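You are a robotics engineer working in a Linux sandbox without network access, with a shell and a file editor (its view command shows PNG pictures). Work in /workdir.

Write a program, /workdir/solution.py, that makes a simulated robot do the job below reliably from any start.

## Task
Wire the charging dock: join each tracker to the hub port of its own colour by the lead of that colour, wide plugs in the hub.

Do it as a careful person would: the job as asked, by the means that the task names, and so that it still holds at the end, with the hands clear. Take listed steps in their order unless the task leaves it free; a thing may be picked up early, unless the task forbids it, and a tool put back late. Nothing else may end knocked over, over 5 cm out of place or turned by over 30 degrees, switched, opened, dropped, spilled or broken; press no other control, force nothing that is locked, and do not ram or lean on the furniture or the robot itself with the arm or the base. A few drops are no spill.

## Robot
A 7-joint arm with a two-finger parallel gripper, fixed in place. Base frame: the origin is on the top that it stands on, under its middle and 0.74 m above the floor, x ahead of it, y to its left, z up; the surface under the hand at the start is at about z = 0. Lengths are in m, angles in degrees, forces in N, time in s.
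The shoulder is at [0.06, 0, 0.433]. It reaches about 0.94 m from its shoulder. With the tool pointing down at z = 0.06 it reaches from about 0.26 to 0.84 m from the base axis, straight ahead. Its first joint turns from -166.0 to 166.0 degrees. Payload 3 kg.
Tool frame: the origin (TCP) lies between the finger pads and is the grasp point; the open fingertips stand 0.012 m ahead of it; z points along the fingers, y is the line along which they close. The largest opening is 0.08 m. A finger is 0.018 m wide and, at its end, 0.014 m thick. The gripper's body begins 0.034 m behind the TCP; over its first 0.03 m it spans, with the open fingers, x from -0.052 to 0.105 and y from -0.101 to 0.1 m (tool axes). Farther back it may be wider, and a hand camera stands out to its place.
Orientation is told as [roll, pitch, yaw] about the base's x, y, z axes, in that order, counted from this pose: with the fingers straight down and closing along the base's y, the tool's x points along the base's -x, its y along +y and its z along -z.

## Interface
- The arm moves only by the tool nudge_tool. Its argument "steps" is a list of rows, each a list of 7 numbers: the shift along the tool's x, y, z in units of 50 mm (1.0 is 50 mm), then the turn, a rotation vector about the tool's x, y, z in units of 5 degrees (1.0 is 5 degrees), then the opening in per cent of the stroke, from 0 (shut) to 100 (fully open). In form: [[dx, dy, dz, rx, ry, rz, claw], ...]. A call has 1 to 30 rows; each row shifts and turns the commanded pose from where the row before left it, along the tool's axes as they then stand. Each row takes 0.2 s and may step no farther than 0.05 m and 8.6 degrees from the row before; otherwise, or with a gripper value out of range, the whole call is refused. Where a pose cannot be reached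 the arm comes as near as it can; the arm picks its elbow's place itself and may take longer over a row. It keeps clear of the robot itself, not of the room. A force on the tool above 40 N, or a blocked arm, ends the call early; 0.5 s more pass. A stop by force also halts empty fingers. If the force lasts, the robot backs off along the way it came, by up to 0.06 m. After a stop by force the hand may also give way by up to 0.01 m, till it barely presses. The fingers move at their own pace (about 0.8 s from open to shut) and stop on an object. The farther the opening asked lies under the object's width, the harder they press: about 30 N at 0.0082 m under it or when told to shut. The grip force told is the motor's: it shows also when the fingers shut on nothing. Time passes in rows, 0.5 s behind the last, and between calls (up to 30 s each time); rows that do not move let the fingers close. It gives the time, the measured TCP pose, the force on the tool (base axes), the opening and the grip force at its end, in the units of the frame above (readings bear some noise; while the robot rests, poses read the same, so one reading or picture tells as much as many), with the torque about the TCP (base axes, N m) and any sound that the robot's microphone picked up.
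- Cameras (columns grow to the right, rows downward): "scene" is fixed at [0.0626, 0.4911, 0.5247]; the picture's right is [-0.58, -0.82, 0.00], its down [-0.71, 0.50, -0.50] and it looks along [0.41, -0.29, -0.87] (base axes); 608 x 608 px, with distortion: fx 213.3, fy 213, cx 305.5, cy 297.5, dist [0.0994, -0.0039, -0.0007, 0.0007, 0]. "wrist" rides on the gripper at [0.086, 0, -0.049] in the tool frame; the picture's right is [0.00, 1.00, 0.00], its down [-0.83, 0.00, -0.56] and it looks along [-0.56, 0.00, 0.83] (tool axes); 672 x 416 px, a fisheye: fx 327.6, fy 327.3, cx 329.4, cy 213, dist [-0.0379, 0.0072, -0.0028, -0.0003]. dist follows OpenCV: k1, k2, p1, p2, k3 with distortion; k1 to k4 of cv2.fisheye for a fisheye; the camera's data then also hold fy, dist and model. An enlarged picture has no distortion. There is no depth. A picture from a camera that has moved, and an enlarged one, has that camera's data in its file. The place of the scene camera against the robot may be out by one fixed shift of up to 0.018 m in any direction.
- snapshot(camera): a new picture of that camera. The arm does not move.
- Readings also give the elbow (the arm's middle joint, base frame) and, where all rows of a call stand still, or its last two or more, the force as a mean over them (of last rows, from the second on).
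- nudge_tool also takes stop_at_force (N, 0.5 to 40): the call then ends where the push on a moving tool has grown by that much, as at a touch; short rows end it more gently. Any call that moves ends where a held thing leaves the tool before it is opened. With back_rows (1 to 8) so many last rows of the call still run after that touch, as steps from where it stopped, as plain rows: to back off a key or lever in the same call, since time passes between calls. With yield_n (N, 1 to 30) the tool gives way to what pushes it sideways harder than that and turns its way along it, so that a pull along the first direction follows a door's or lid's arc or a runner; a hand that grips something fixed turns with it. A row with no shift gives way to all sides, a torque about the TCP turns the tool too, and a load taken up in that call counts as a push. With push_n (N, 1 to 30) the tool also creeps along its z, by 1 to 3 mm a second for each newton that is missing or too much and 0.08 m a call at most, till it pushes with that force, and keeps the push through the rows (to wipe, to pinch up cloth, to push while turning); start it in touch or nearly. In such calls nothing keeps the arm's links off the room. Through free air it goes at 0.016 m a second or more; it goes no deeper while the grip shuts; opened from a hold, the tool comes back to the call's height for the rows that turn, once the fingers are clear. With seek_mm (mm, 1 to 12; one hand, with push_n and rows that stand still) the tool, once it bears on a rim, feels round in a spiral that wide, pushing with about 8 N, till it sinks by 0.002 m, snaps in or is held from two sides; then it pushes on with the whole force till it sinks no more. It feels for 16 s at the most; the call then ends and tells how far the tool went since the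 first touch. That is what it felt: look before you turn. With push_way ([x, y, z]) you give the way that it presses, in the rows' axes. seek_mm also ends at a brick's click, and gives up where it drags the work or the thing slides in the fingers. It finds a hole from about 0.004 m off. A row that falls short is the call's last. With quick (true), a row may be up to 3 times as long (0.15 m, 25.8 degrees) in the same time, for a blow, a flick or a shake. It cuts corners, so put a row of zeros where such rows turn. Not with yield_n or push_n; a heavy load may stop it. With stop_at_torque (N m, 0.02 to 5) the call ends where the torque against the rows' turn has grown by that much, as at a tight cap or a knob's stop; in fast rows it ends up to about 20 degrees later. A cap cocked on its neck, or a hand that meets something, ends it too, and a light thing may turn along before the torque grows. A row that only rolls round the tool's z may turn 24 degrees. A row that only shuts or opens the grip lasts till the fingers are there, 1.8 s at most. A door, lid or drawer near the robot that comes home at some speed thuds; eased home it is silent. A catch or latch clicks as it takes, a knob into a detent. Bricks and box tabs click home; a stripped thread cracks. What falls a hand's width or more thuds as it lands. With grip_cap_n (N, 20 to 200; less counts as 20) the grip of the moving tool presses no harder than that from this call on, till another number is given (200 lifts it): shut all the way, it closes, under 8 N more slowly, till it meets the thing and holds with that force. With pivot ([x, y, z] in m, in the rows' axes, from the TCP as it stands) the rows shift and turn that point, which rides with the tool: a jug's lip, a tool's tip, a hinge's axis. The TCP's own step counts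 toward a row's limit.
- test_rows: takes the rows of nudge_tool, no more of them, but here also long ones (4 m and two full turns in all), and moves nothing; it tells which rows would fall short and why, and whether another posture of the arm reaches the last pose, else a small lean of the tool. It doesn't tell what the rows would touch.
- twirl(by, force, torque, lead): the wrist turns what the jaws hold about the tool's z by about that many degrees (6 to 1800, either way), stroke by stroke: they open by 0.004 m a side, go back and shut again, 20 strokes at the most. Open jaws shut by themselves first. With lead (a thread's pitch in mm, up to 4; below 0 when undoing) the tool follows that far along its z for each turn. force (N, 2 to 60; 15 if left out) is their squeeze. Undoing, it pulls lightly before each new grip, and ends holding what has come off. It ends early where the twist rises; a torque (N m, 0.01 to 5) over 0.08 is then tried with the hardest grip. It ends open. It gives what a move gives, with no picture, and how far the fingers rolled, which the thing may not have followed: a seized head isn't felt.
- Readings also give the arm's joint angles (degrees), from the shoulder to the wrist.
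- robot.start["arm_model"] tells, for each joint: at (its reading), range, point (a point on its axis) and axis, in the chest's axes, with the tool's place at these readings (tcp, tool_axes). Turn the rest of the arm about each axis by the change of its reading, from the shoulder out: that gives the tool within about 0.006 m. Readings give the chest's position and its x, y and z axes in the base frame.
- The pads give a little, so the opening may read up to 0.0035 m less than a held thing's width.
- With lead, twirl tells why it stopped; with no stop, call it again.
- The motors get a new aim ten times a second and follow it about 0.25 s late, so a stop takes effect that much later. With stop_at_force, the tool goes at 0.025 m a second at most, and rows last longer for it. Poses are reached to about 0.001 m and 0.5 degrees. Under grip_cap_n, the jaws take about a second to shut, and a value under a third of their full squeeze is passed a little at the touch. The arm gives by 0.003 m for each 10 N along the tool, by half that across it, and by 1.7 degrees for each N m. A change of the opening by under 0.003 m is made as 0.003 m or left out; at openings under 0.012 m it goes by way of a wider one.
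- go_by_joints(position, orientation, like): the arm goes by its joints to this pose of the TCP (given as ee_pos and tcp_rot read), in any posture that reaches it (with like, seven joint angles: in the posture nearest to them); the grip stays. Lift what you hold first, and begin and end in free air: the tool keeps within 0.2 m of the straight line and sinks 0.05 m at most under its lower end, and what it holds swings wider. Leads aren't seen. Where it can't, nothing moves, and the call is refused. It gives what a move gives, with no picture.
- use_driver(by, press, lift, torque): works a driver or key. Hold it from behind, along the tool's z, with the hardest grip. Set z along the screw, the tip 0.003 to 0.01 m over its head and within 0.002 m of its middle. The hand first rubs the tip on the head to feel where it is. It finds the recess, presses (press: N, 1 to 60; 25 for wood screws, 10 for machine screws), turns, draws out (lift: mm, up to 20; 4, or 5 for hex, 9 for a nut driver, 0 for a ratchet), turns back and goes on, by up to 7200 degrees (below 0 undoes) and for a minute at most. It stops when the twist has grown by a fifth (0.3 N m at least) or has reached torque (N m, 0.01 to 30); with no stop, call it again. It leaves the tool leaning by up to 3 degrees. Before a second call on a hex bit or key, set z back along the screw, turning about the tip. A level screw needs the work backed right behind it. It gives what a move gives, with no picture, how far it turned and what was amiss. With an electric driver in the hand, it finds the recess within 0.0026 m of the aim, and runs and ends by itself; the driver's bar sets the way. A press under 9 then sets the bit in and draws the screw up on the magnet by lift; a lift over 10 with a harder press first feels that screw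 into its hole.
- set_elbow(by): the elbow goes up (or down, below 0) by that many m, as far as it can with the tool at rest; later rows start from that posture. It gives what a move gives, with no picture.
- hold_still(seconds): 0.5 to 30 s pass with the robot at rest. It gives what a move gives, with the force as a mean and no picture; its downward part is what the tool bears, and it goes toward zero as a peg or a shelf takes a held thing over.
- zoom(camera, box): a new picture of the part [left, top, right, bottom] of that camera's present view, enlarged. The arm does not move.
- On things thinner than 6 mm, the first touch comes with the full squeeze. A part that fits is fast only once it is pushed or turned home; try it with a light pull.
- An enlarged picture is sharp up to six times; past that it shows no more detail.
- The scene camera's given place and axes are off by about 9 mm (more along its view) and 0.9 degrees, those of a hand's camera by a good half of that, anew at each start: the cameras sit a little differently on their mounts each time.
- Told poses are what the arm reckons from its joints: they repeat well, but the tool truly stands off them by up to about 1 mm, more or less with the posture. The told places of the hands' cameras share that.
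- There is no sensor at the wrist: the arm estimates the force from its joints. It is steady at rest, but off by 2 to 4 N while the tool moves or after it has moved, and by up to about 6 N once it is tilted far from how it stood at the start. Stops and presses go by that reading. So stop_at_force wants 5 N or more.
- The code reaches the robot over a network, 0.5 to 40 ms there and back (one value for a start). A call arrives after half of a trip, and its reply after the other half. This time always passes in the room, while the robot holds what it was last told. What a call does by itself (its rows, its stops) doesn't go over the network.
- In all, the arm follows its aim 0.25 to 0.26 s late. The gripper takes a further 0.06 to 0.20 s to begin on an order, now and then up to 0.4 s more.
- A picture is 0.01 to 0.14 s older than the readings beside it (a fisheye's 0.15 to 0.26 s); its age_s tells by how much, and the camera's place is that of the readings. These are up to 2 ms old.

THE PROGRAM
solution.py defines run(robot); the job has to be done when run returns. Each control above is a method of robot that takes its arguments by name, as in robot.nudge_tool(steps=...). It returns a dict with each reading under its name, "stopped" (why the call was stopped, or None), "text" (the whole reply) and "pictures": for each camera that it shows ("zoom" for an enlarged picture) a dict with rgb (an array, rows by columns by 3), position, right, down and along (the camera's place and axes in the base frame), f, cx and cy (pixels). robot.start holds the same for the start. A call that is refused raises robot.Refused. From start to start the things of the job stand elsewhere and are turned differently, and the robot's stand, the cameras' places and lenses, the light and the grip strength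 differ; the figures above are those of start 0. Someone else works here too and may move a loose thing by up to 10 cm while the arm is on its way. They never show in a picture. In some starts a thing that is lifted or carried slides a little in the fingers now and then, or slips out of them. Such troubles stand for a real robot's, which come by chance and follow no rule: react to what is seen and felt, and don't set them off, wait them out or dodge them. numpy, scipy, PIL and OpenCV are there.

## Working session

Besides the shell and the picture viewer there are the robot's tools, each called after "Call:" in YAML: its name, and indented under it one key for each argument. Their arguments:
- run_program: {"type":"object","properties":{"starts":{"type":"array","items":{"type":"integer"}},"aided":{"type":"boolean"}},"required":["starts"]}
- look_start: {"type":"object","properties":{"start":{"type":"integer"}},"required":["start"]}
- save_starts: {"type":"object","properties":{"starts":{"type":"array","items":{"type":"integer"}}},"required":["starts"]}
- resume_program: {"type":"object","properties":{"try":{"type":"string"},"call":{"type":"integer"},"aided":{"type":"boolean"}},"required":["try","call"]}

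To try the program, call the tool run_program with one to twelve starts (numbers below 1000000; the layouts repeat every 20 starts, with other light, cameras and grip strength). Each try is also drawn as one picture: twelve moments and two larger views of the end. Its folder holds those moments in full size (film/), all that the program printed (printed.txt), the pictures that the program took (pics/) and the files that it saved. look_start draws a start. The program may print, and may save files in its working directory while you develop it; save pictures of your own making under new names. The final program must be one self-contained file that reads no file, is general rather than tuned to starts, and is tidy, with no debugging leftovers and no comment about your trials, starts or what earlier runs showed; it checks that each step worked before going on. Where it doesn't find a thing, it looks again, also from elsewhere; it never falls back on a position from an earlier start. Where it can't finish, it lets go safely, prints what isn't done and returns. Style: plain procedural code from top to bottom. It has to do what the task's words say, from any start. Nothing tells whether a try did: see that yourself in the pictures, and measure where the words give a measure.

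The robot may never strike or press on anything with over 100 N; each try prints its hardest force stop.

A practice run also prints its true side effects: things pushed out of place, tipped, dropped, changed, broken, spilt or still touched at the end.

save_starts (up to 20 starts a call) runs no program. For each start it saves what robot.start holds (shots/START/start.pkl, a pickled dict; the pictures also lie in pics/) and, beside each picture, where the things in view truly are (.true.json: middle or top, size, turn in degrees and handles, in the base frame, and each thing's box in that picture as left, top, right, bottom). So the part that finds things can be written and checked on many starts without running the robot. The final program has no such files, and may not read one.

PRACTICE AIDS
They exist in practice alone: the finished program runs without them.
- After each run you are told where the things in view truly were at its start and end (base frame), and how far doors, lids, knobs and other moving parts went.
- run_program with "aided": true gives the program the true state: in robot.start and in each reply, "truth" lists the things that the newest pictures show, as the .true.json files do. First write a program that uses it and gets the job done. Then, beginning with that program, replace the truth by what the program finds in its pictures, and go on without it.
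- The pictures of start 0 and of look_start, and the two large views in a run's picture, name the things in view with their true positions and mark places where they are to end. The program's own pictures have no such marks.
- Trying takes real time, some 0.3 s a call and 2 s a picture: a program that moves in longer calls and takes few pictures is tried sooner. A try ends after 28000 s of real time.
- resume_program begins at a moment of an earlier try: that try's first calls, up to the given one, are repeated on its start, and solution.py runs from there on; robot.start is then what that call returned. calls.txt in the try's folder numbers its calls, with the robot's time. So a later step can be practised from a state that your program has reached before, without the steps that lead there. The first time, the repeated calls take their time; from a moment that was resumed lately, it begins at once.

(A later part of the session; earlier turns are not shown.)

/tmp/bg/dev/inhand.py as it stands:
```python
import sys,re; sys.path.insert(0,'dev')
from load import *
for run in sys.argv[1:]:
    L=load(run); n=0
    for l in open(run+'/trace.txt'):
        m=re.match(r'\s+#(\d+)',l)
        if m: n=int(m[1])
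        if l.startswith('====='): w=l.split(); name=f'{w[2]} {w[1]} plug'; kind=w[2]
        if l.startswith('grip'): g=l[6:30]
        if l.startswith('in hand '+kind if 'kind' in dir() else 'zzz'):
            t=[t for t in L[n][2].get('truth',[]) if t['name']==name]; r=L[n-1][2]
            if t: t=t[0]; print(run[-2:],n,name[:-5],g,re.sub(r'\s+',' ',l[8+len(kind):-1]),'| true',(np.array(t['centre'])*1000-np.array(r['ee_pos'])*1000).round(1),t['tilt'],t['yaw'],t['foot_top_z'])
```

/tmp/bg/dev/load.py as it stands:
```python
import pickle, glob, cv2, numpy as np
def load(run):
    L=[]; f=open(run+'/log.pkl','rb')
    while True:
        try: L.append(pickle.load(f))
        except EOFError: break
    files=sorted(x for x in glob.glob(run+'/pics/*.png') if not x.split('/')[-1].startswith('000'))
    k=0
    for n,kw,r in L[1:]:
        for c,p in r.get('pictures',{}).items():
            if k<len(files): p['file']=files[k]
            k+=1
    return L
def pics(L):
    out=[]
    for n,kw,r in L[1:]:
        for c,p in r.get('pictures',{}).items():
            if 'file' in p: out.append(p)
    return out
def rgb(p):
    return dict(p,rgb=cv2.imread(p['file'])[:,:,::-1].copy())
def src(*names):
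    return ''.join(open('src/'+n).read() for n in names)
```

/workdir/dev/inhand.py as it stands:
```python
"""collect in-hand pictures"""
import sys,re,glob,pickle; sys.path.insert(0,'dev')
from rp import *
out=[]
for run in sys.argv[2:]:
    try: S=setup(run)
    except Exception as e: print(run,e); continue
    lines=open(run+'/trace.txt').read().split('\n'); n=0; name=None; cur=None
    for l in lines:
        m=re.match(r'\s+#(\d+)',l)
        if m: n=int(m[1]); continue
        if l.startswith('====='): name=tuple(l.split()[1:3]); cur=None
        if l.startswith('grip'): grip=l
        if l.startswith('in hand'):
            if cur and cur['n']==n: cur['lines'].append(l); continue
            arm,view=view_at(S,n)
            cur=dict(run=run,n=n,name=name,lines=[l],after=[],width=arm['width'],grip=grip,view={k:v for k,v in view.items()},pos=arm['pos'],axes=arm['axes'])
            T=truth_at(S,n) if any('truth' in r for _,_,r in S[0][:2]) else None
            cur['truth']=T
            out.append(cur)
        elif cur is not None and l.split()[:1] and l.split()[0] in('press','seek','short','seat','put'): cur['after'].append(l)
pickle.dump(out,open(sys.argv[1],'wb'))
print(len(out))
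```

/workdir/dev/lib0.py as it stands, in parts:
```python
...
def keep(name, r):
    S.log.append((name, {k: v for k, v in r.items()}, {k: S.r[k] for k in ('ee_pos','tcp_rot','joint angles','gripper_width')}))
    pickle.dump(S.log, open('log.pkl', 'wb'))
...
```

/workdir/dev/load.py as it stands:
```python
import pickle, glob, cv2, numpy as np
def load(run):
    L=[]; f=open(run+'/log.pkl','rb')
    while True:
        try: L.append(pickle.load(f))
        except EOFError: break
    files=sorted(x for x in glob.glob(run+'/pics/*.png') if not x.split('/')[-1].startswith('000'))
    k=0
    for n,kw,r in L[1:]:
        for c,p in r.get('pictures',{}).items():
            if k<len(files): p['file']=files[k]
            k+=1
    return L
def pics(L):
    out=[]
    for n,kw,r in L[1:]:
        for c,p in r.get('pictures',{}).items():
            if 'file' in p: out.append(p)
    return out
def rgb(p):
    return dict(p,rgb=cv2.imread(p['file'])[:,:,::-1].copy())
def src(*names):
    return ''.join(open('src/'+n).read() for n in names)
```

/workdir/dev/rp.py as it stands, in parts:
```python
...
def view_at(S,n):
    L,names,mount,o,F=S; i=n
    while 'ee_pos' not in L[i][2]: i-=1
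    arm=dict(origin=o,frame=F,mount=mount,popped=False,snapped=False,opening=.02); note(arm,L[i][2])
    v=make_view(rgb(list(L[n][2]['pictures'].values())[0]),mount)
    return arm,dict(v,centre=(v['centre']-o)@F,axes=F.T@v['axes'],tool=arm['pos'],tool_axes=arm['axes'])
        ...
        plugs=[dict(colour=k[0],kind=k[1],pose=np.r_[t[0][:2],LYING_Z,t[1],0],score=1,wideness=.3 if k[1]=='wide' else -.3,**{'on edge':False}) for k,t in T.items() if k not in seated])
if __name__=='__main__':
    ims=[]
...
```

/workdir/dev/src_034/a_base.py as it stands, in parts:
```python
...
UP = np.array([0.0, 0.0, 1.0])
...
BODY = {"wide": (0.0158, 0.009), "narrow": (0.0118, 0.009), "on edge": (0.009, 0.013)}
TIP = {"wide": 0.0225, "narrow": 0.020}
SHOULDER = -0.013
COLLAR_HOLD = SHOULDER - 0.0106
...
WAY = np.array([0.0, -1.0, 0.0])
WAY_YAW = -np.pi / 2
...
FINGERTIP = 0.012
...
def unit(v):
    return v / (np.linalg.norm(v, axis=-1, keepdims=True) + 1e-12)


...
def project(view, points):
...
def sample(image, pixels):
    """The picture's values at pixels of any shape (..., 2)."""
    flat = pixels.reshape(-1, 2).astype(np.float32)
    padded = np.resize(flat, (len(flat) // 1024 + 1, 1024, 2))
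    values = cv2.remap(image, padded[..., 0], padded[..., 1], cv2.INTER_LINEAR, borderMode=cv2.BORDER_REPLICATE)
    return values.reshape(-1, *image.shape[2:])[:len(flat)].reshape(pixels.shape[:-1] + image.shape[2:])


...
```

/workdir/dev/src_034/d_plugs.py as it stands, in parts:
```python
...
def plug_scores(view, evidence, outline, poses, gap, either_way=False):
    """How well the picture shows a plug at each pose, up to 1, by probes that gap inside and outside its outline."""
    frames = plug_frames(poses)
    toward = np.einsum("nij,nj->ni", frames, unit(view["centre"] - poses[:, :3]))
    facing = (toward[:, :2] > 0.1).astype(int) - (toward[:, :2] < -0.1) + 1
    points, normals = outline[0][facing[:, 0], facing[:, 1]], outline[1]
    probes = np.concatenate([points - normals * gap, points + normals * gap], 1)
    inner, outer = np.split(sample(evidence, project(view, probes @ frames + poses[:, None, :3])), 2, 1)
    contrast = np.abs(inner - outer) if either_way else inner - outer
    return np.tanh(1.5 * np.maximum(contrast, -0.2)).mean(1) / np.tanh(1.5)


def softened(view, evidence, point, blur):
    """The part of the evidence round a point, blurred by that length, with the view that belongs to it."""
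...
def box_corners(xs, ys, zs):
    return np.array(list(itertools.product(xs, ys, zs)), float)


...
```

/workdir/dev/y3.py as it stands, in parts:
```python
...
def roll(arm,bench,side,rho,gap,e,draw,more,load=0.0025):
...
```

View /tmp/m.png

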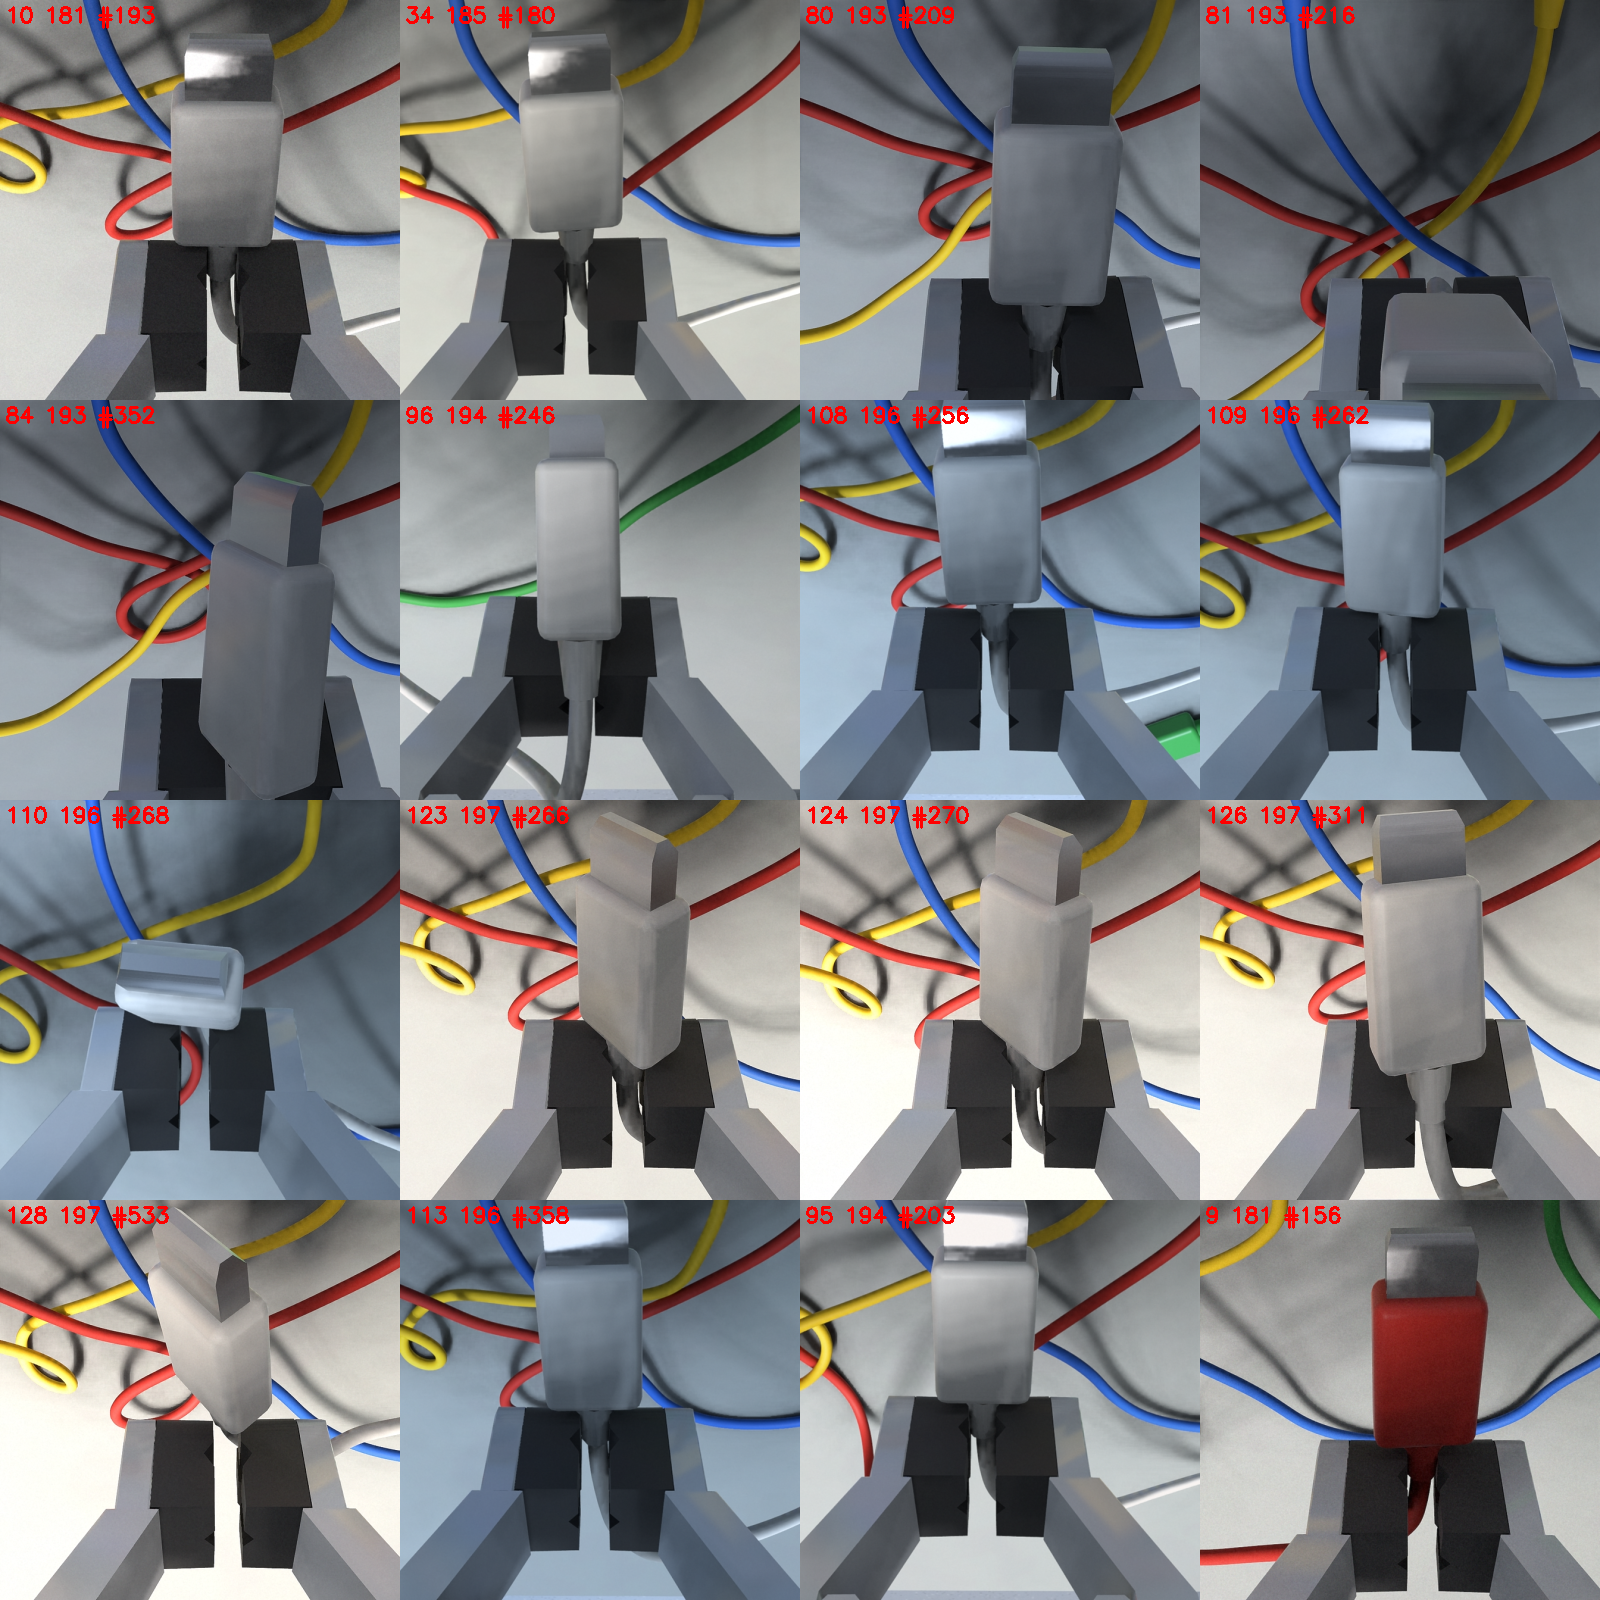

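```bash
cd /workdir; cat > dev/six.py <<'EOF'
import sys,pickle,time; sys.path.insert(0,'dev')
from rp import *
METAL={"wide":(0.012,0.0045),"narrow":(0.0083,0.0026)}
RB,RT=0.0016,0.001
def frames6(poses):
    return np.swapaxes(Rotation.from_euler("xyz",poses[...,[5,4,3]]*(1,-1,1)).as_matrix(),-1,-2)
@functools.lru_cache(maxsize=None)
def plug_edges(kind,body=None,metal=None,RB=RB,RT=RT,tip=None):
    edges=[]
    tip=tip or TIP[kind]
    for middle,half,r in ((0,np.r_[-SHOULDER,np.array(body or BODY[kind])/2],RB),((tip-SHOULDER-RT)/2,np.r_[(tip+SHOULDER+RT)/2,np.array(metal or METAL[kind])/2],RT)):
        for a in range(3):
            for s1,s2 in itertools.product((-1,1),repeat=2):
                e,n1,n2=np.roll(np.eye(3),-a,0)*[[1],[s1],[s2]]
                count=int(np.ceil(half[a]/0.0016))
                for t in (np.arange(count)+0.5)/count*2-1:
                    edges.append(np.r_[(middle,0,0)+(t*e+n1+n2)*(half-r),n1,n2,r])
    return np.array(edges)
def outline6(view,edges,poses):
    F=frames6(poses)
    eye=np.einsum("nij,nj->ni",F,view["centre"]-poses[:,:3])
    p,n1,n2,r=np.split(edges,(3,6,9),1)
    f1,f2=eye@n1.T-(p*n1).sum(1),eye@n2.T-(p*n2).sum(1)
    on=f1*f2<0
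    m=unit(np.abs(f2)[...,None]*n1+np.abs(f1)[...,None]*n2)
    return (p+r*m)@F+poses[:,None,:3],m@F,on
def scores6(view,image,edges,poses,gap):
    P,M,on=outline6(view,edges,poses)
    P,M=P[on],M[on]
    c=np.linalg.norm(sample(image,project(view,P-gap*M))-sample(image,project(view,P+gap*M)),axis=-1)
    out=np.zeros(on.shape); out[on]=c/(c+0.15)
    return out.sum(1)/on.sum(1)
def fit6(view,image,edges,first,play,gaps,stiff,count=60,seed=0):
    random=np.random.default_rng(seed)
    middle,spread,pose=np.zeros(len(play)),np.eye(len(play)),first
    for gap in gaps:
        soft=softened(view,image,pose[:3],0.5*gap)
        for _ in range(3):
            shares=random.multivariate_normal(middle,spread,count*len(play),method="eigh")
            sc=scores6(*soft,edges,first+shares@play,gap)
            best=shares[np.argsort(stiff*(shares**2).sum(1)-sc)[:len(shares)//10]]
            middle,spread=best.mean(0),0.3*spread+np.cov(best.T)
        pose=first+middle@play
    return float(scores6(*soft,edges,pose[None],gap)[0]),pose
def draw(view,edges,pose,txt,size=400):
    im=view['rgb'][:,:,::-1].copy()
    P,M,on=outline6(view,edges,pose[None])
    for p in project(view,P[on]): cv2.circle(im,tuple(np.clip(p,-999,9999).round().astype(int).tolist()),3,(255,0,255),-1)
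    im=cv2.resize(im,(size,size),interpolation=cv2.INTER_AREA)
    for k,t in enumerate(txt.split('\n')): cv2.putText(im,t,(5,20+20*k),0,0.55,(0,255,255),2)
    return im
def logimg(view): return np.log(cv2.GaussianBlur(view['rgb'].astype(np.float32),(0,0),0.7)+12)
def nominal(d):
    ax=d['axes']; tip=d['pos']+FINGERTIP*ax[:,2]
    g=d['grip'].split(); place=float(g[3])/1000; tilt=float(g[5])
    return np.r_[tip+(-COLLAR_HOLD if d['width']<0.009 else -place)*WAY+(0.0045-0.009*np.sin(np.radians(tilt)))*UP,WAY_YAW,0,0]
if __name__=='__main__':
    D=pickle.load(open('/tmp/inhand.pkl','rb'))
    idx=[int(a) for a in sys.argv[1:]]
    ims=[]
    for i in idx:
        d=D[i]; view=d['view']; im=logimg(view); E=plug_edges(d['name'][1]); first=nominal(d); t=time.time()
        play=np.array([[0.0006,0,0,0,0,0],[0,0.002,0,0,0,0],[0,0,0.003,0,0,0],[0.0236*0.05,0,0,0.05,0,0],[0,0,0.0236*0.15,0,0.15,0],[0,0,0,0,0,0.25]])
        fits=[fit6(view,im,E,first+(0,0,dz,0,0,roll),play,(0.0016,0.0008,0.0004,0.00025),0.002) for roll in (-0.7,0,0.7) for dz in (0,0.006)]
        s,p=max(fits,key=lambda f:f[0])
        print(i,d['name'],[round(f[0],2) for f in fits],((p-first)[:3]*1000).round(1),np.degrees((p-first)[3:]).round(1),round(time.time()-t,1))
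        ims.append(draw(view,E,p,'%d %.2f\n%s\n%s'%(i,s,((p-first)[:3]*1000).round(1),np.degrees((p-first)[3:]).round())))
    while len(ims)%4: ims.append(0*ims[0])
    cv2.imwrite('/tmp/m.png',np.vstack([np.hstack(ims[i:i+4]) for i in range(0,len(ims),4)]))
EOF
python3 dev/six.py 10 34 80 81 84 96 108 109 110 123 124 126 128 113 95 9
```

```text
10 ('white', 'wide') [0.66, 0.66, 0.67, 0.68, 0.68, 0.68] [ 0.4 -1.1 -0.4] [-0.7 -2.   2.8] 0.9
34 ('white', 'wide') [0.52, 0.52, 0.56, 0.51, 0.57, 0.49] [-0.3 -3.1 -1.3] [ 0.4 -1.1 14. ] 0.8
80 ('white', 'wide') [0.64, 0.56, 0.63, 0.68, 0.68, 0.68] [ 1.1 -1.4  1.3] [-1.9 -7.9  0.1] 0.8
81 ('white', 'wide') [0.48, 0.49, 0.48, 0.48, 0.39, 0.43] [-0.2  0.6  5.6] [ 0.6 11.8 -3.5] 0.9
84 ('white', 'wide') [0.56, 0.55, 0.51, 0.55, 0.51, 0.5] [-0.6  1.9  3.9] [ -1.  -13.2 -15.3] 0.8
96 ('white', 'narrow') [0.53, 0.53, 0.52, 0.52, 0.56, 0.5] [ 0.2 -1.5 17.3] [-1.6 41.9 30.2] 0.7
108 ('white', 'wide') [0.64, 0.54, 0.61, 0.64, 0.64, 0.64] [-0.5 -2.  -0.2] [ 2.  -3.   9.2] 0.7
109 ('white', 'wide') [0.66, 0.66, 0.69, 0.69, 0.69, 0.69] [-2.5  0.6  4.5] [-3.1  8.1 -0.8] 0.8
110 ('white', 'wide') [0.51, 0.54, 0.53, 0.53, 0.54, 0.49] [-0.5  2.7 22.6] [ -0.1  37.5 -17.7] 1.0
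123 ('white', 'wide') [0.56, 0.59, 0.55, 0.55, 0.53, 0.46] [ 0.9 -4.1  8.9] [  0.9   8.5 -42.7] 1.0
124 ('white', 'wide') [0.51, 0.53, 0.55, 0.56, 0.55, 0.54] [ 0.1 -1.7  9.4] [  0.3   6.  -14.9] 0.9
126 ('white', 'wide') [0.58, 0.58, 0.57, 0.64, 0.61, 0.64] [ 0.5 -1.3  6.5] [  0.9 -21.7  21.2] 0.8
128 ('white', 'wide') [0.51, 0.4, 0.5, 0.57, 0.41, 0.51] [ 0.8  1.6 25.1] [ 1.9 17.9 -4.5] 0.8
113 ('white', 'wide') [0.68, 0.68, 0.68, 0.68, 0.68, 0.69] [-0.6 -2.2  1.8] [ 1.9 -2.   8.6] 0.7
95 ('white', 'wide') [0.69, 0.68, 0.69, 0.69, 0.69, 0.68] [-0.6 -0.2  0.1] [-0.8  3.  -0.3] 0.7
9 ('red', 'wide') [0.71, 0.75, 0.75, 0.75, 0.75, 0.75] [ 0.1 -0.9 -0.5] [-1.1 -1.2  5.8] 0.9
```

View /tmp/m.png

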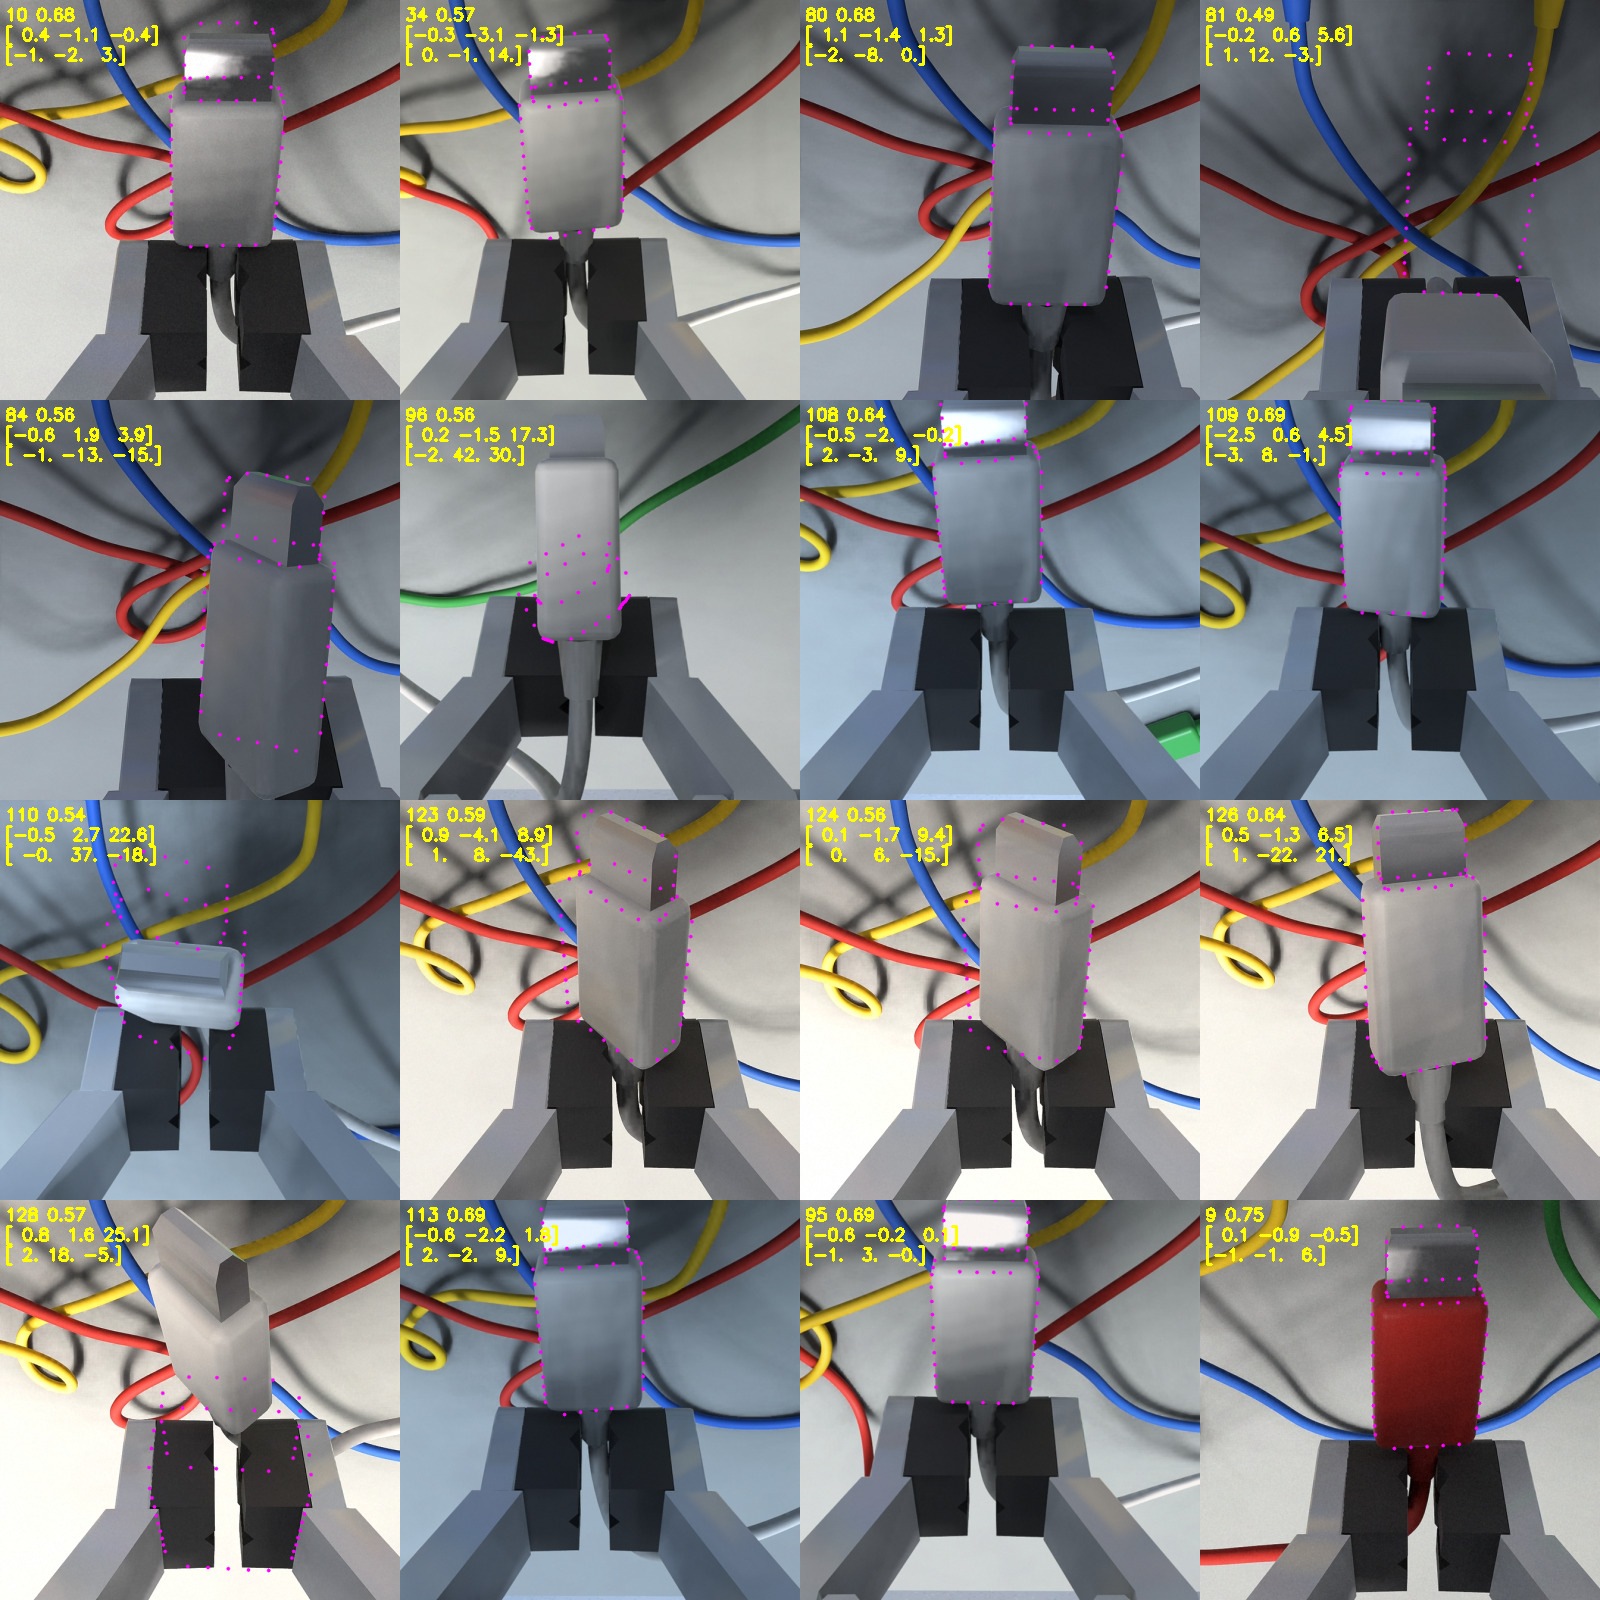

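```bash
cd /workdir; python3 - <<'EOF'
import pickle,cv2,numpy as np
D=pickle.load(open('/tmp/inhand.pkl','rb'))
idx=[84,123,128,34,10,96,41,9]
ims=[]
for i in idx:
    d=D[i]; rgb=d['view']['rgb']
    L=np.log(cv2.GaussianBlur(rgb.astype(np.float32),(0,0),2.0)+12)
    gx,gy=cv2.Sobel(L,cv2.CV_32F,1,0)/8,cv2.Sobel(L,cv2.CV_32F,0,1)/8
    e=cv2.Canny((gx*4000).astype(np.int16),(gy*4000).astype(np.int16),16,32,L2gradient=True)
    im=rgb[:,:,::-1].copy(); im[cv2.dilate(e,np.ones((2,2),np.uint8))>0]=(255,0,255)
    im=cv2.resize(im,(480,480),interpolation=cv2.INTER_AREA).copy()
    ims.append(im)
cv2.imwrite('/tmp/m.png',np.vstack([np.hstack(ims[i:i+4]) for i in range(0,8,4)]))
EOF
for r in runs/*; do if [ -f $r/trace.txt ] && grep -q "^in hand" $r/trace.txt; then python3 - $r <<'EOF'
import pickle,sys
f=open(sys.argv[1]+'/log.pkl','rb'); s=pickle.load(f)
if 'truth' in s[2]: print(sys.argv[1],end=' ')
EOF
fi; done
```

```text
runs/013_start21 runs/013_start28 runs/013_start32 runs/014_start41 runs/014_start43 runs/014_start46 runs/015_start44 runs/015_start47 runs/015_start50 runs/018_start62 runs/018_start65 runs/018_start68 runs/018_start73 runs/018_start79 runs/019_start82 runs/019_start83 runs/019_start88 runs/019_start91 runs/019_start93 runs/019_start98 runs/022_start100 runs/022_start102 runs/022_start107 runs/022_start109 runs/022_start114 runs/022_start115 runs/022_start116 runs/022_start117 runs/022_start118 runs/023_start120 runs/023_start122 runs/023_start128 runs/023_start130 runs/023_start131 runs/023_start133 runs/023_start134 runs/023_start135 runs/023_start136 runs/023_start138 runs/024_start140 runs/024_start142 runs/024_start145 runs/024_start148 runs/024_start149 runs/024_start154 runs/024_start155 runs/024_start156 runs/024_start157 runs/024_start158 runs/025_start161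 runs/025_start162 runs/025_start163 runs/025_start164 runs/025_start166 runs/025_start167 runs/025_start168 runs/025_start169 runs/025_start172 runs/025_start173 runs/025_start176 runs/025_start179 runs/032_start161 runs/033_start161 
```

View /tmp/m.png

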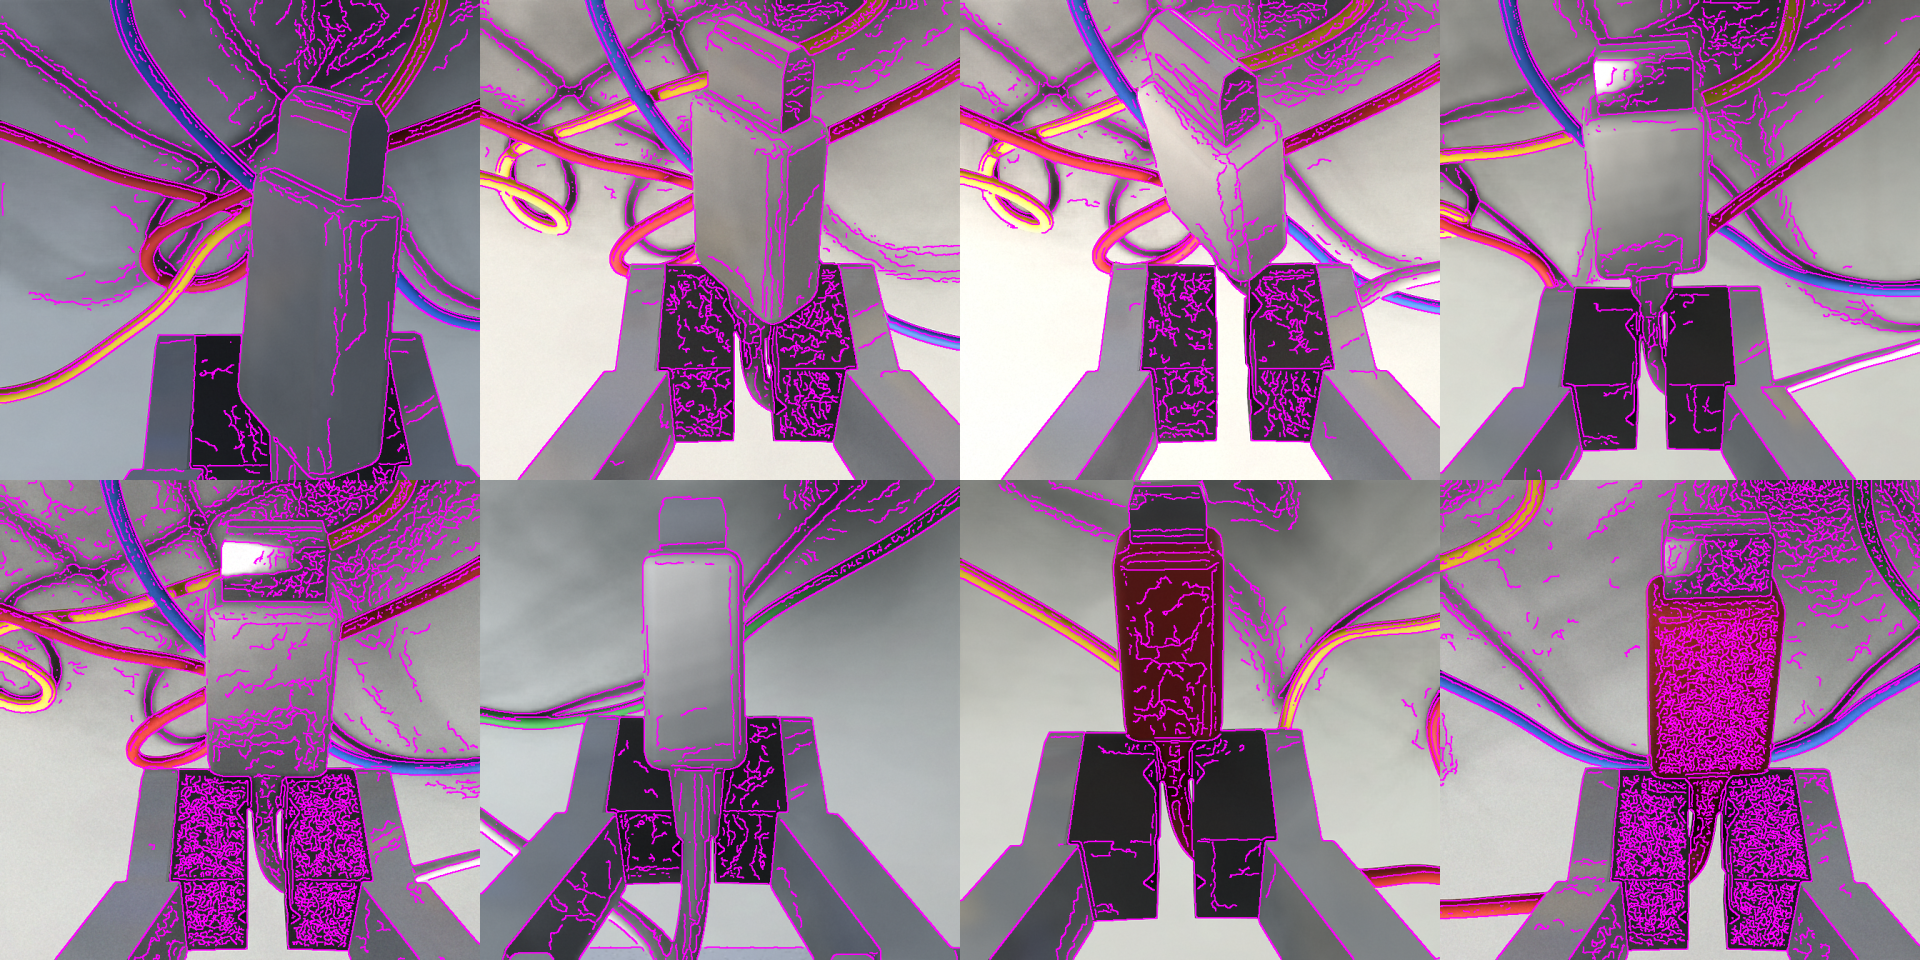

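```bash
cd /workdir; python3 dev/inhand.py /tmp/inhand_t.pkl runs/023_* runs/024_* runs/025_*; python3 - <<'EOF'
import pickle,sys
sys.path.insert(0,'dev')
from rp import *
D=pickle.load(open('/tmp/inhand_t.pkl','rb'))
print(sum(d['width']<0.009 for d in D))
d=D[0]; L=load(d['run']); print([t for t in L[d['n']][2]['truth'] if 'plug' in t['name']][:2]); print(d['view']['rgb'].shape, d['view']['focal'])
EOF
```

```text
Traceback (most recent call last):
  File "/workdir/dev/inhand.py", line 16, in <module>
    arm,view=view_at(S,n)
             ~~~~~~~^^^^^
  File "/workdir/dev/rp.py", line 20, in view_at
    v=make_view(rgb(list(L[n][2]['pictures'].values())[0]),mount)
                ~~~^^^^^^^^^^^^^^^^^^^^^^^^^^^^^^^^^^^^^^^
  File "/workdir/dev/load.py", line 21, in rgb
    return dict(p,rgb=cv2.imread(p['file'])[:,:,::-1].copy())
                                 ~^^^^^^^^
KeyError: 'file'
Traceback (most recent call last):
  File "<stdin>", line 4, in <module>
FileNotFoundError: [Errno 2] No such file or directory: '/tmp/inhand_t.pkl'
```

```bash
cd /workdir; python3 - <<'EOF'
import re
s=open('dev/inhand.py').read()
s=s.replace("            arm,view=view_at(S,n)\n","            try: arm,view=view_at(S,n)\n            except KeyError: cur=None; continue\n")
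open('dev/inhand.py','w').write(s)
EOF
python3 dev/inhand.py /tmp/inhand_t.pkl runs/023_* runs/024_* runs/025_*; python3 - <<'EOF'
import pickle,sys
sys.path.insert(0,'dev')
from rp import *
D=pickle.load(open('/tmp/inhand_t.pkl','rb'))
print(sum(d['width']<0.009 for d in D))
d=D[0]; L=load(d['run']); print([t for t in L[d['n']][2]['truth'] if 'plug' in t['name']][:2]); print(d['view']['rgb'].shape, d['view']['focal'])
EOF
df -h /workdir | tail -1
```

```text
0
0
/dev/vda        252G  3.1G   79G   4% /Traceback (most recent call last):
  File "<stdin>", line 6, in <module>
IndexError: list index out of range
```

```bash
cd /workdir; for r in runs/025_start161 runs/025_start179 runs/024_start140 runs/032_start161 runs/033_start161 runs/034_start181; do echo $r $(ls $r) $(ls $r/pics 2>/dev/null| wc -l); done; du -sh runs; for r in runs/*; do n=$(ls $r/pics 2>/dev/null | wc -l); [ $n -gt 3 ] && echo -n "$r:$n "; done
```

```text
runs/025_start161 calls.txt film.png log.pkl printed.txt solution.py trace.txt 0
runs/025_start179 calls.txt film.png log.pkl printed.txt solution.py trace.txt 0
runs/024_start140 calls.txt film.png log.pkl printed.txt solution.py trace.txt 0
runs/032_start161 calls.txt film film.png log.pkl pics printed.txt solution.py trace.txt 100
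runs/033_start161 calls.txt film film.png log.pkl pics printed.txt solution.py trace.txt 78
runs/034_start181 calls.txt film film.png log.pkl pics printed.txt solution.py trace.txt 102
1.1G	runs
runs/026_start161:24 runs/027_start161:110 runs/028_start161:32 runs/029_start161:26 runs/030_start161:20 runs/031_start161:18 runs/032_start161:100 runs/033_start161:78 runs/034_start181:102 runs/034_start182:108 runs/034_start185:100 runs/034_start188:112 runs/034_start190:120 runs/034_start192:132 runs/034_start193:298 runs/034_start194:138 runs/034_start196:184 runs/034_start197:318 runs/034_start198:126 runs/034_start199:118 
```

```bash
cd /workdir; cp /tmp/inhand.pkl dev/inhand034.pkl; cat > dev/six.py <<'EOF'
import sys,pickle,time; sys.path.insert(0,'dev')
from rp import *
DIM={"wide":(0.0158,0.009,0.0016,0.012,0.0045,0.0225,0.0015,0.0012),"narrow":(0.0118,0.009,0.0016,0.0083,0.0026,0.020,0.001,0.0007)}
def frames6(poses):
    return np.swapaxes(Rotation.from_euler("xyz",poses[...,[5,4,3]]*(1,-1,1)).as_matrix(),-1,-2)
from scipy.spatial import ConvexHull
def hull_edges(corners,r,keep=lambda p:True):
    h=ConvexHull(corners); out=[]
    for i,(tri,nb) in enumerate(zip(h.simplices,h.neighbors)):
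        for k in range(3):
            n1,n2=h.equations[i,:3],h.equations[nb[k],:3]
            if nb[k]>i and n1@n2<0.999:
                a,b=corners[np.delete(tri,k)]; count=int(round(np.linalg.norm(b-a)/0.0022))
                out+=[np.r_[a+(b-a)*t,n1,n2,unit(b-a),r] for t in (np.arange(count)+0.5)/max(count,1) if keep(a+(b-a)*t)]
    return out
@functools.lru_cache(maxsize=None)
def plug_edges(dim):
    w,t,r,mw,mt,tip,cl,cd=dim
    body=box_corners((-1,1),(-1,1),(-1,1))*(np.array([-SHOULDER,w/2,t/2])-r)
    metal=np.vstack([box_corners((-SHOULDER,tip-cl),(-mw/2,mw/2),(-mt/2,mt/2)),box_corners((tip,),(-mw/2+cd/2,mw/2-cd/2),(-mt/2+cd,mt/2-cd))])
    return np.array(hull_edges(body,r,lambda p:p[0]<0.011 or abs(p[1])>mw/2)+hull_edges(metal,0))
def outline6(view,edges,poses):
    F=frames6(poses)
    eye=np.einsum("nij,nj->ni",F,view["centre"]-poses[:,:3])
    p,n1,n2,e,r=np.split(edges,(3,6,9,12),1)
    f1,f2=eye@n1.T-(p*n1).sum(1),eye@n2.T-(p*n2).sum(1)
    i,j=np.nonzero(f1*f2<0)
    m=unit(np.abs(f2[i,j,None])*n1[j]+np.abs(f1[i,j,None])*n2[j])
    P=np.stack([p[j]+r[j]*m+s*e[j] for s in (-0.001,0.001)],1)@F[i]+poses[i,None,:3]
    return i,project(view,P)
NB=16
def edge_maps(view):
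    im=cv2.resize(np.sqrt(view['rgb'].astype(np.float32)+20),None,fx=0.5,fy=0.5,interpolation=cv2.INTER_AREA)
    y,x=np.mgrid[-12:13,-12:13]
    maps=[]
    for a in np.arange(NB)*np.pi/NB:
        along,across=x*np.cos(a)+y*np.sin(a),y*np.cos(a)-x*np.sin(a)
        k=np.exp(-(along/6)**2-(across/1.4)**2)*across; k/=np.abs(k).sum()/2
        g=np.linalg.norm(cv2.filter2D(im,-1,k),axis=-1)
        side=np.exp(-(along/2)**2-((np.abs(across)-3.5)/1.0)**2); side/=side.sum()
        g=np.maximum(g-1.3*cv2.filter2D(g,-1,side),0)
        maps.append(g/(g+SAT))
    return dict(view,focal=view['focal']/2,cx=view['cx']/2-0.25,cy=view['cy']/2-0.25),np.array(maps)
SAT=0.15
def spread_maps(maps,s):
    if s<1: return maps
    k=cv2.getStructuringElement(cv2.MORPH_ELLIPSE,(2*int(s)+1,)*2)
    return np.array([cv2.GaussianBlur(cv2.dilate(m,k),(0,0),0.7*s) for m in maps])
def scores6(view,maps,edges,poses):
    i,px=outline6(view,edges,poses)
    d=px[:,1]-px[:,0]; mid=px.mean(1)
    b=np.round(np.arctan2(d[:,1],d[:,0])*NB/np.pi).astype(int)%NB
    v=ndimage.map_coordinates(maps,[b,mid[:,1],mid[:,0]],order=1,mode='nearest') if len(poses)<0 else sample(maps.reshape(-1,maps.shape[2]),np.clip(mid,0,maps.shape[1]-1)+np.c_[0*b,b*maps.shape[1]])
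    w=np.linalg.norm(d,axis=1)
    return np.bincount(i,w*v,len(poses))/(np.bincount(i,w,len(poses))+60)
def fit6(view,pyr,edges,first,play,stiff,count=50,seed=0,start=None):
    random=np.random.default_rng(seed)
    middle,spread=np.zeros(len(play)) if start is None else start,np.eye(len(play))*(1 if start is None else 0.1)
    for maps in pyr:
        for _ in range(3):
            shares=random.multivariate_normal(middle,spread,count*len(play),method="eigh")
            sc=scores6(view,maps,edges,first+shares@play)
            best=shares[np.argsort(stiff*(shares**2).sum(1)-sc)[:len(shares)//10]]
            middle,spread=best.mean(0),0.3*spread+np.cov(best.T)
    pose=first+middle@play
    return float(scores6(view,maps,edges,pose[None])[0]),pose,middle
def draw(view,edges,pose,txt,size=400):
    im=view['rgb'][:,:,::-1].copy()
    for a,b in outline6(view,edges,pose[None])[1]: cv2.line(im,*[tuple(np.clip(p,-999,9999).round().astype(int).tolist()) for p in (a*.75+b*.25,b*.75+a*.25)],(255,0,255),2)
    im=cv2.resize(im,(size,size),interpolation=cv2.INTER_AREA)
    for k,t in enumerate(txt.split('\n')): cv2.putText(im,t,(5,size-50+20*k),0,0.55,(0,255,255),2)
    return im
def nominal(d):
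    ax=d['axes']; tip=d['pos']+FINGERTIP*ax[:,2]
    g=d['grip'].split(); place=float(g[3])/1000; tilt=float(g[5])
    return np.r_[tip+(-COLLAR_HOLD if d['width']<0.009 else -place)*WAY+(0.0045-0.009*np.sin(np.radians(tilt)))*UP,WAY_YAW,0,0]
PLAY=np.array([[0.001,0,0,0,0,0],[0,0.002,0,0,0,0],[0,0,0.004,0,0,0],[0.0236*0.05,0,0,0.05,0,0],[0,0,0.0236*0.15,0,0.15,0],[0,0,0,0,0,0.4]])
def search(v,pyr,E,first,play=PLAY,stiff=0.002,n=8):
    random=np.random.default_rng(0)
    shares=random.normal(size=(12000,len(play)))*1.3
    sc=scores6(v,pyr[0],E,first+shares@play)-stiff*(shares**2).sum(1)
    starts=[]
    for k in np.argsort(-sc)[:200]:
        if all(np.linalg.norm(shares[k]-s)>1.2 for s in starts): starts.append(shares[k])
    fits=[fit6(v,pyr,E,first,play,stiff,30,start=s) for s in starts[:n]]
    return fits
if __name__=='__main__':
    D=pickle.load(open('dev/inhand034.pkl','rb'))
    idx=[int(a) for a in sys.argv[1:]]
    ims=[]
    for i in idx:
        d=D[i]; view=d['view']; t=time.time(); v,maps=edge_maps(view); pyr=[spread_maps(maps,s) for s in (4,2,1,0)]; E=plug_edges(DIM[d['name'][1]]); first=nominal(d)
        fits=search(v,pyr,E,first)
        s,p,_=max(fits,key=lambda f:f[0])
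        print(i,d['name'],[round(f[0],2) for f in fits],((p-first)[:3]*1000).round(1),np.degrees((p-first)[3:]).round(1),round(time.time()-t,1))
        ims.append(draw(view,E,p,'%d %.2f\n%s\n%s'%(i,s,((p-first)[:3]*1000).round(1),np.degrees((p-first)[3:]).round())))
    while len(ims)%4: ims.append(0*ims[0])
    cv2.imwrite('/tmp/m.png',np.vstack([np.hstack(ims[i:i+4]) for i in range(0,len(ims),4)]))
EOF
python3 dev/six.py 10 34 80 81 84 96 108 109 110 123 124 126 128 113 95 9
```

```text
10 ('white', 'wide') [0.69, 0.69, 0.69, 0.63, 0.66, 0.69, 0.69, 0.69] [ 0.3  1.1 -2.3] [-1.  -1.8  4.2] 1.8
34 ('white', 'wide') [0.58, 0.5, 0.47, 0.55, 0.53, 0.54, 0.51, 0.44] [-0.4 -4.5 -0.8] [ 0.8 -1.5  5.5] 1.6
80 ('white', 'wide') [0.76, 0.76, 0.76, 0.67, 0.69, 0.73, 0.76, 0.76] [ 1.  -0.7  0.4] [ -2.7 -11.5   2.9] 1.5
81 ('white', 'wide') [0.23, 0.24, 0.21, 0.22, 0.25, 0.23, 0.23, 0.25] [4.7 1.8 3.2] [ 7.3  6.5 -6.2] 1.4
84 ('white', 'wide') [0.38, 0.46, 0.47, 0.64, 0.4, 0.46, 0.38, 0.43] [-0.4  2.9  3.6] [ -3.8 -20.4 -55.8] 1.9
96 ('white', 'narrow') [0.55, 0.41, 0.57, 0.42, 0.42, 0.4, 0.44, 0.59] [-0.1 -0.9  6.9] [  1.2 -26.5  -5.7] 1.4
108 ('white', 'wide') [0.57, 0.57, 0.57, 0.57, 0.56, 0.55, 0.53, 0.52] [-0.8 -1.5 -0.1] [ 2.8 -6.8  0.2] 1.6
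109 ('white', 'wide') [0.69, 0.63, 0.69, 0.68, 0.67, 0.63, 0.61, 0.62] [-2.5  1.8  2. ] [ -2.4   2.3 -10. ] 1.6
110 ('white', 'wide') [0.27, 0.26, 0.27, 0.25, 0.26, 0.26, 0.26, 0.21] [1.5 3.3 5.8] [  0.9   4.6 -19.1] 1.6
123 ('white', 'wide') [0.68, 0.68, 0.68, 0.67, 0.62, 0.67, 0.67, 0.67] [-0.3  0.   3.9] [  0.1  -1.5 -51.8] 1.6
124 ('white', 'wide') [0.7, 0.7, 0.7, 0.7, 0.66, 0.67, 0.71, 0.58] [-0.7  1.9  3.6] [ -2.1  -3.7 -49.6] 1.5
126 ('white', 'wide') [0.5, 0.63, 0.49, 0.76, 0.49, 0.54, 0.77, 0.49] [ 0.6 -1.2  6.4] [  2.2 -23.   18. ] 1.7
128 ('white', 'wide') [0.66, 0.62, 0.52, 0.3, 0.29, 0.29, 0.66, 0.6] [ 1.8 -3.6  3.7] [  6.9  18.  -54.2] 1.7
113 ('white', 'wide') [0.66, 0.66, 0.61, 0.57, 0.66, 0.54, 0.58, 0.66] [-0.8 -1.3  0.8] [ 1.8 -0.7  0.3] 1.4
95 ('white', 'wide') [0.64, 0.61, 0.64, 0.62, 0.62, 0.62, 0.62, 0.59] [-0.6 -0.7  0.1] [-0.6 -0.7  0. ] 1.7
9 ('red', 'wide') [0.78, 0.78, 0.78, 0.78, 0.78, 0.78, 0.77, 0.77] [ 0.1 -0.4 -1.3] [-1.5 -3.3  6.1] 1.6
```

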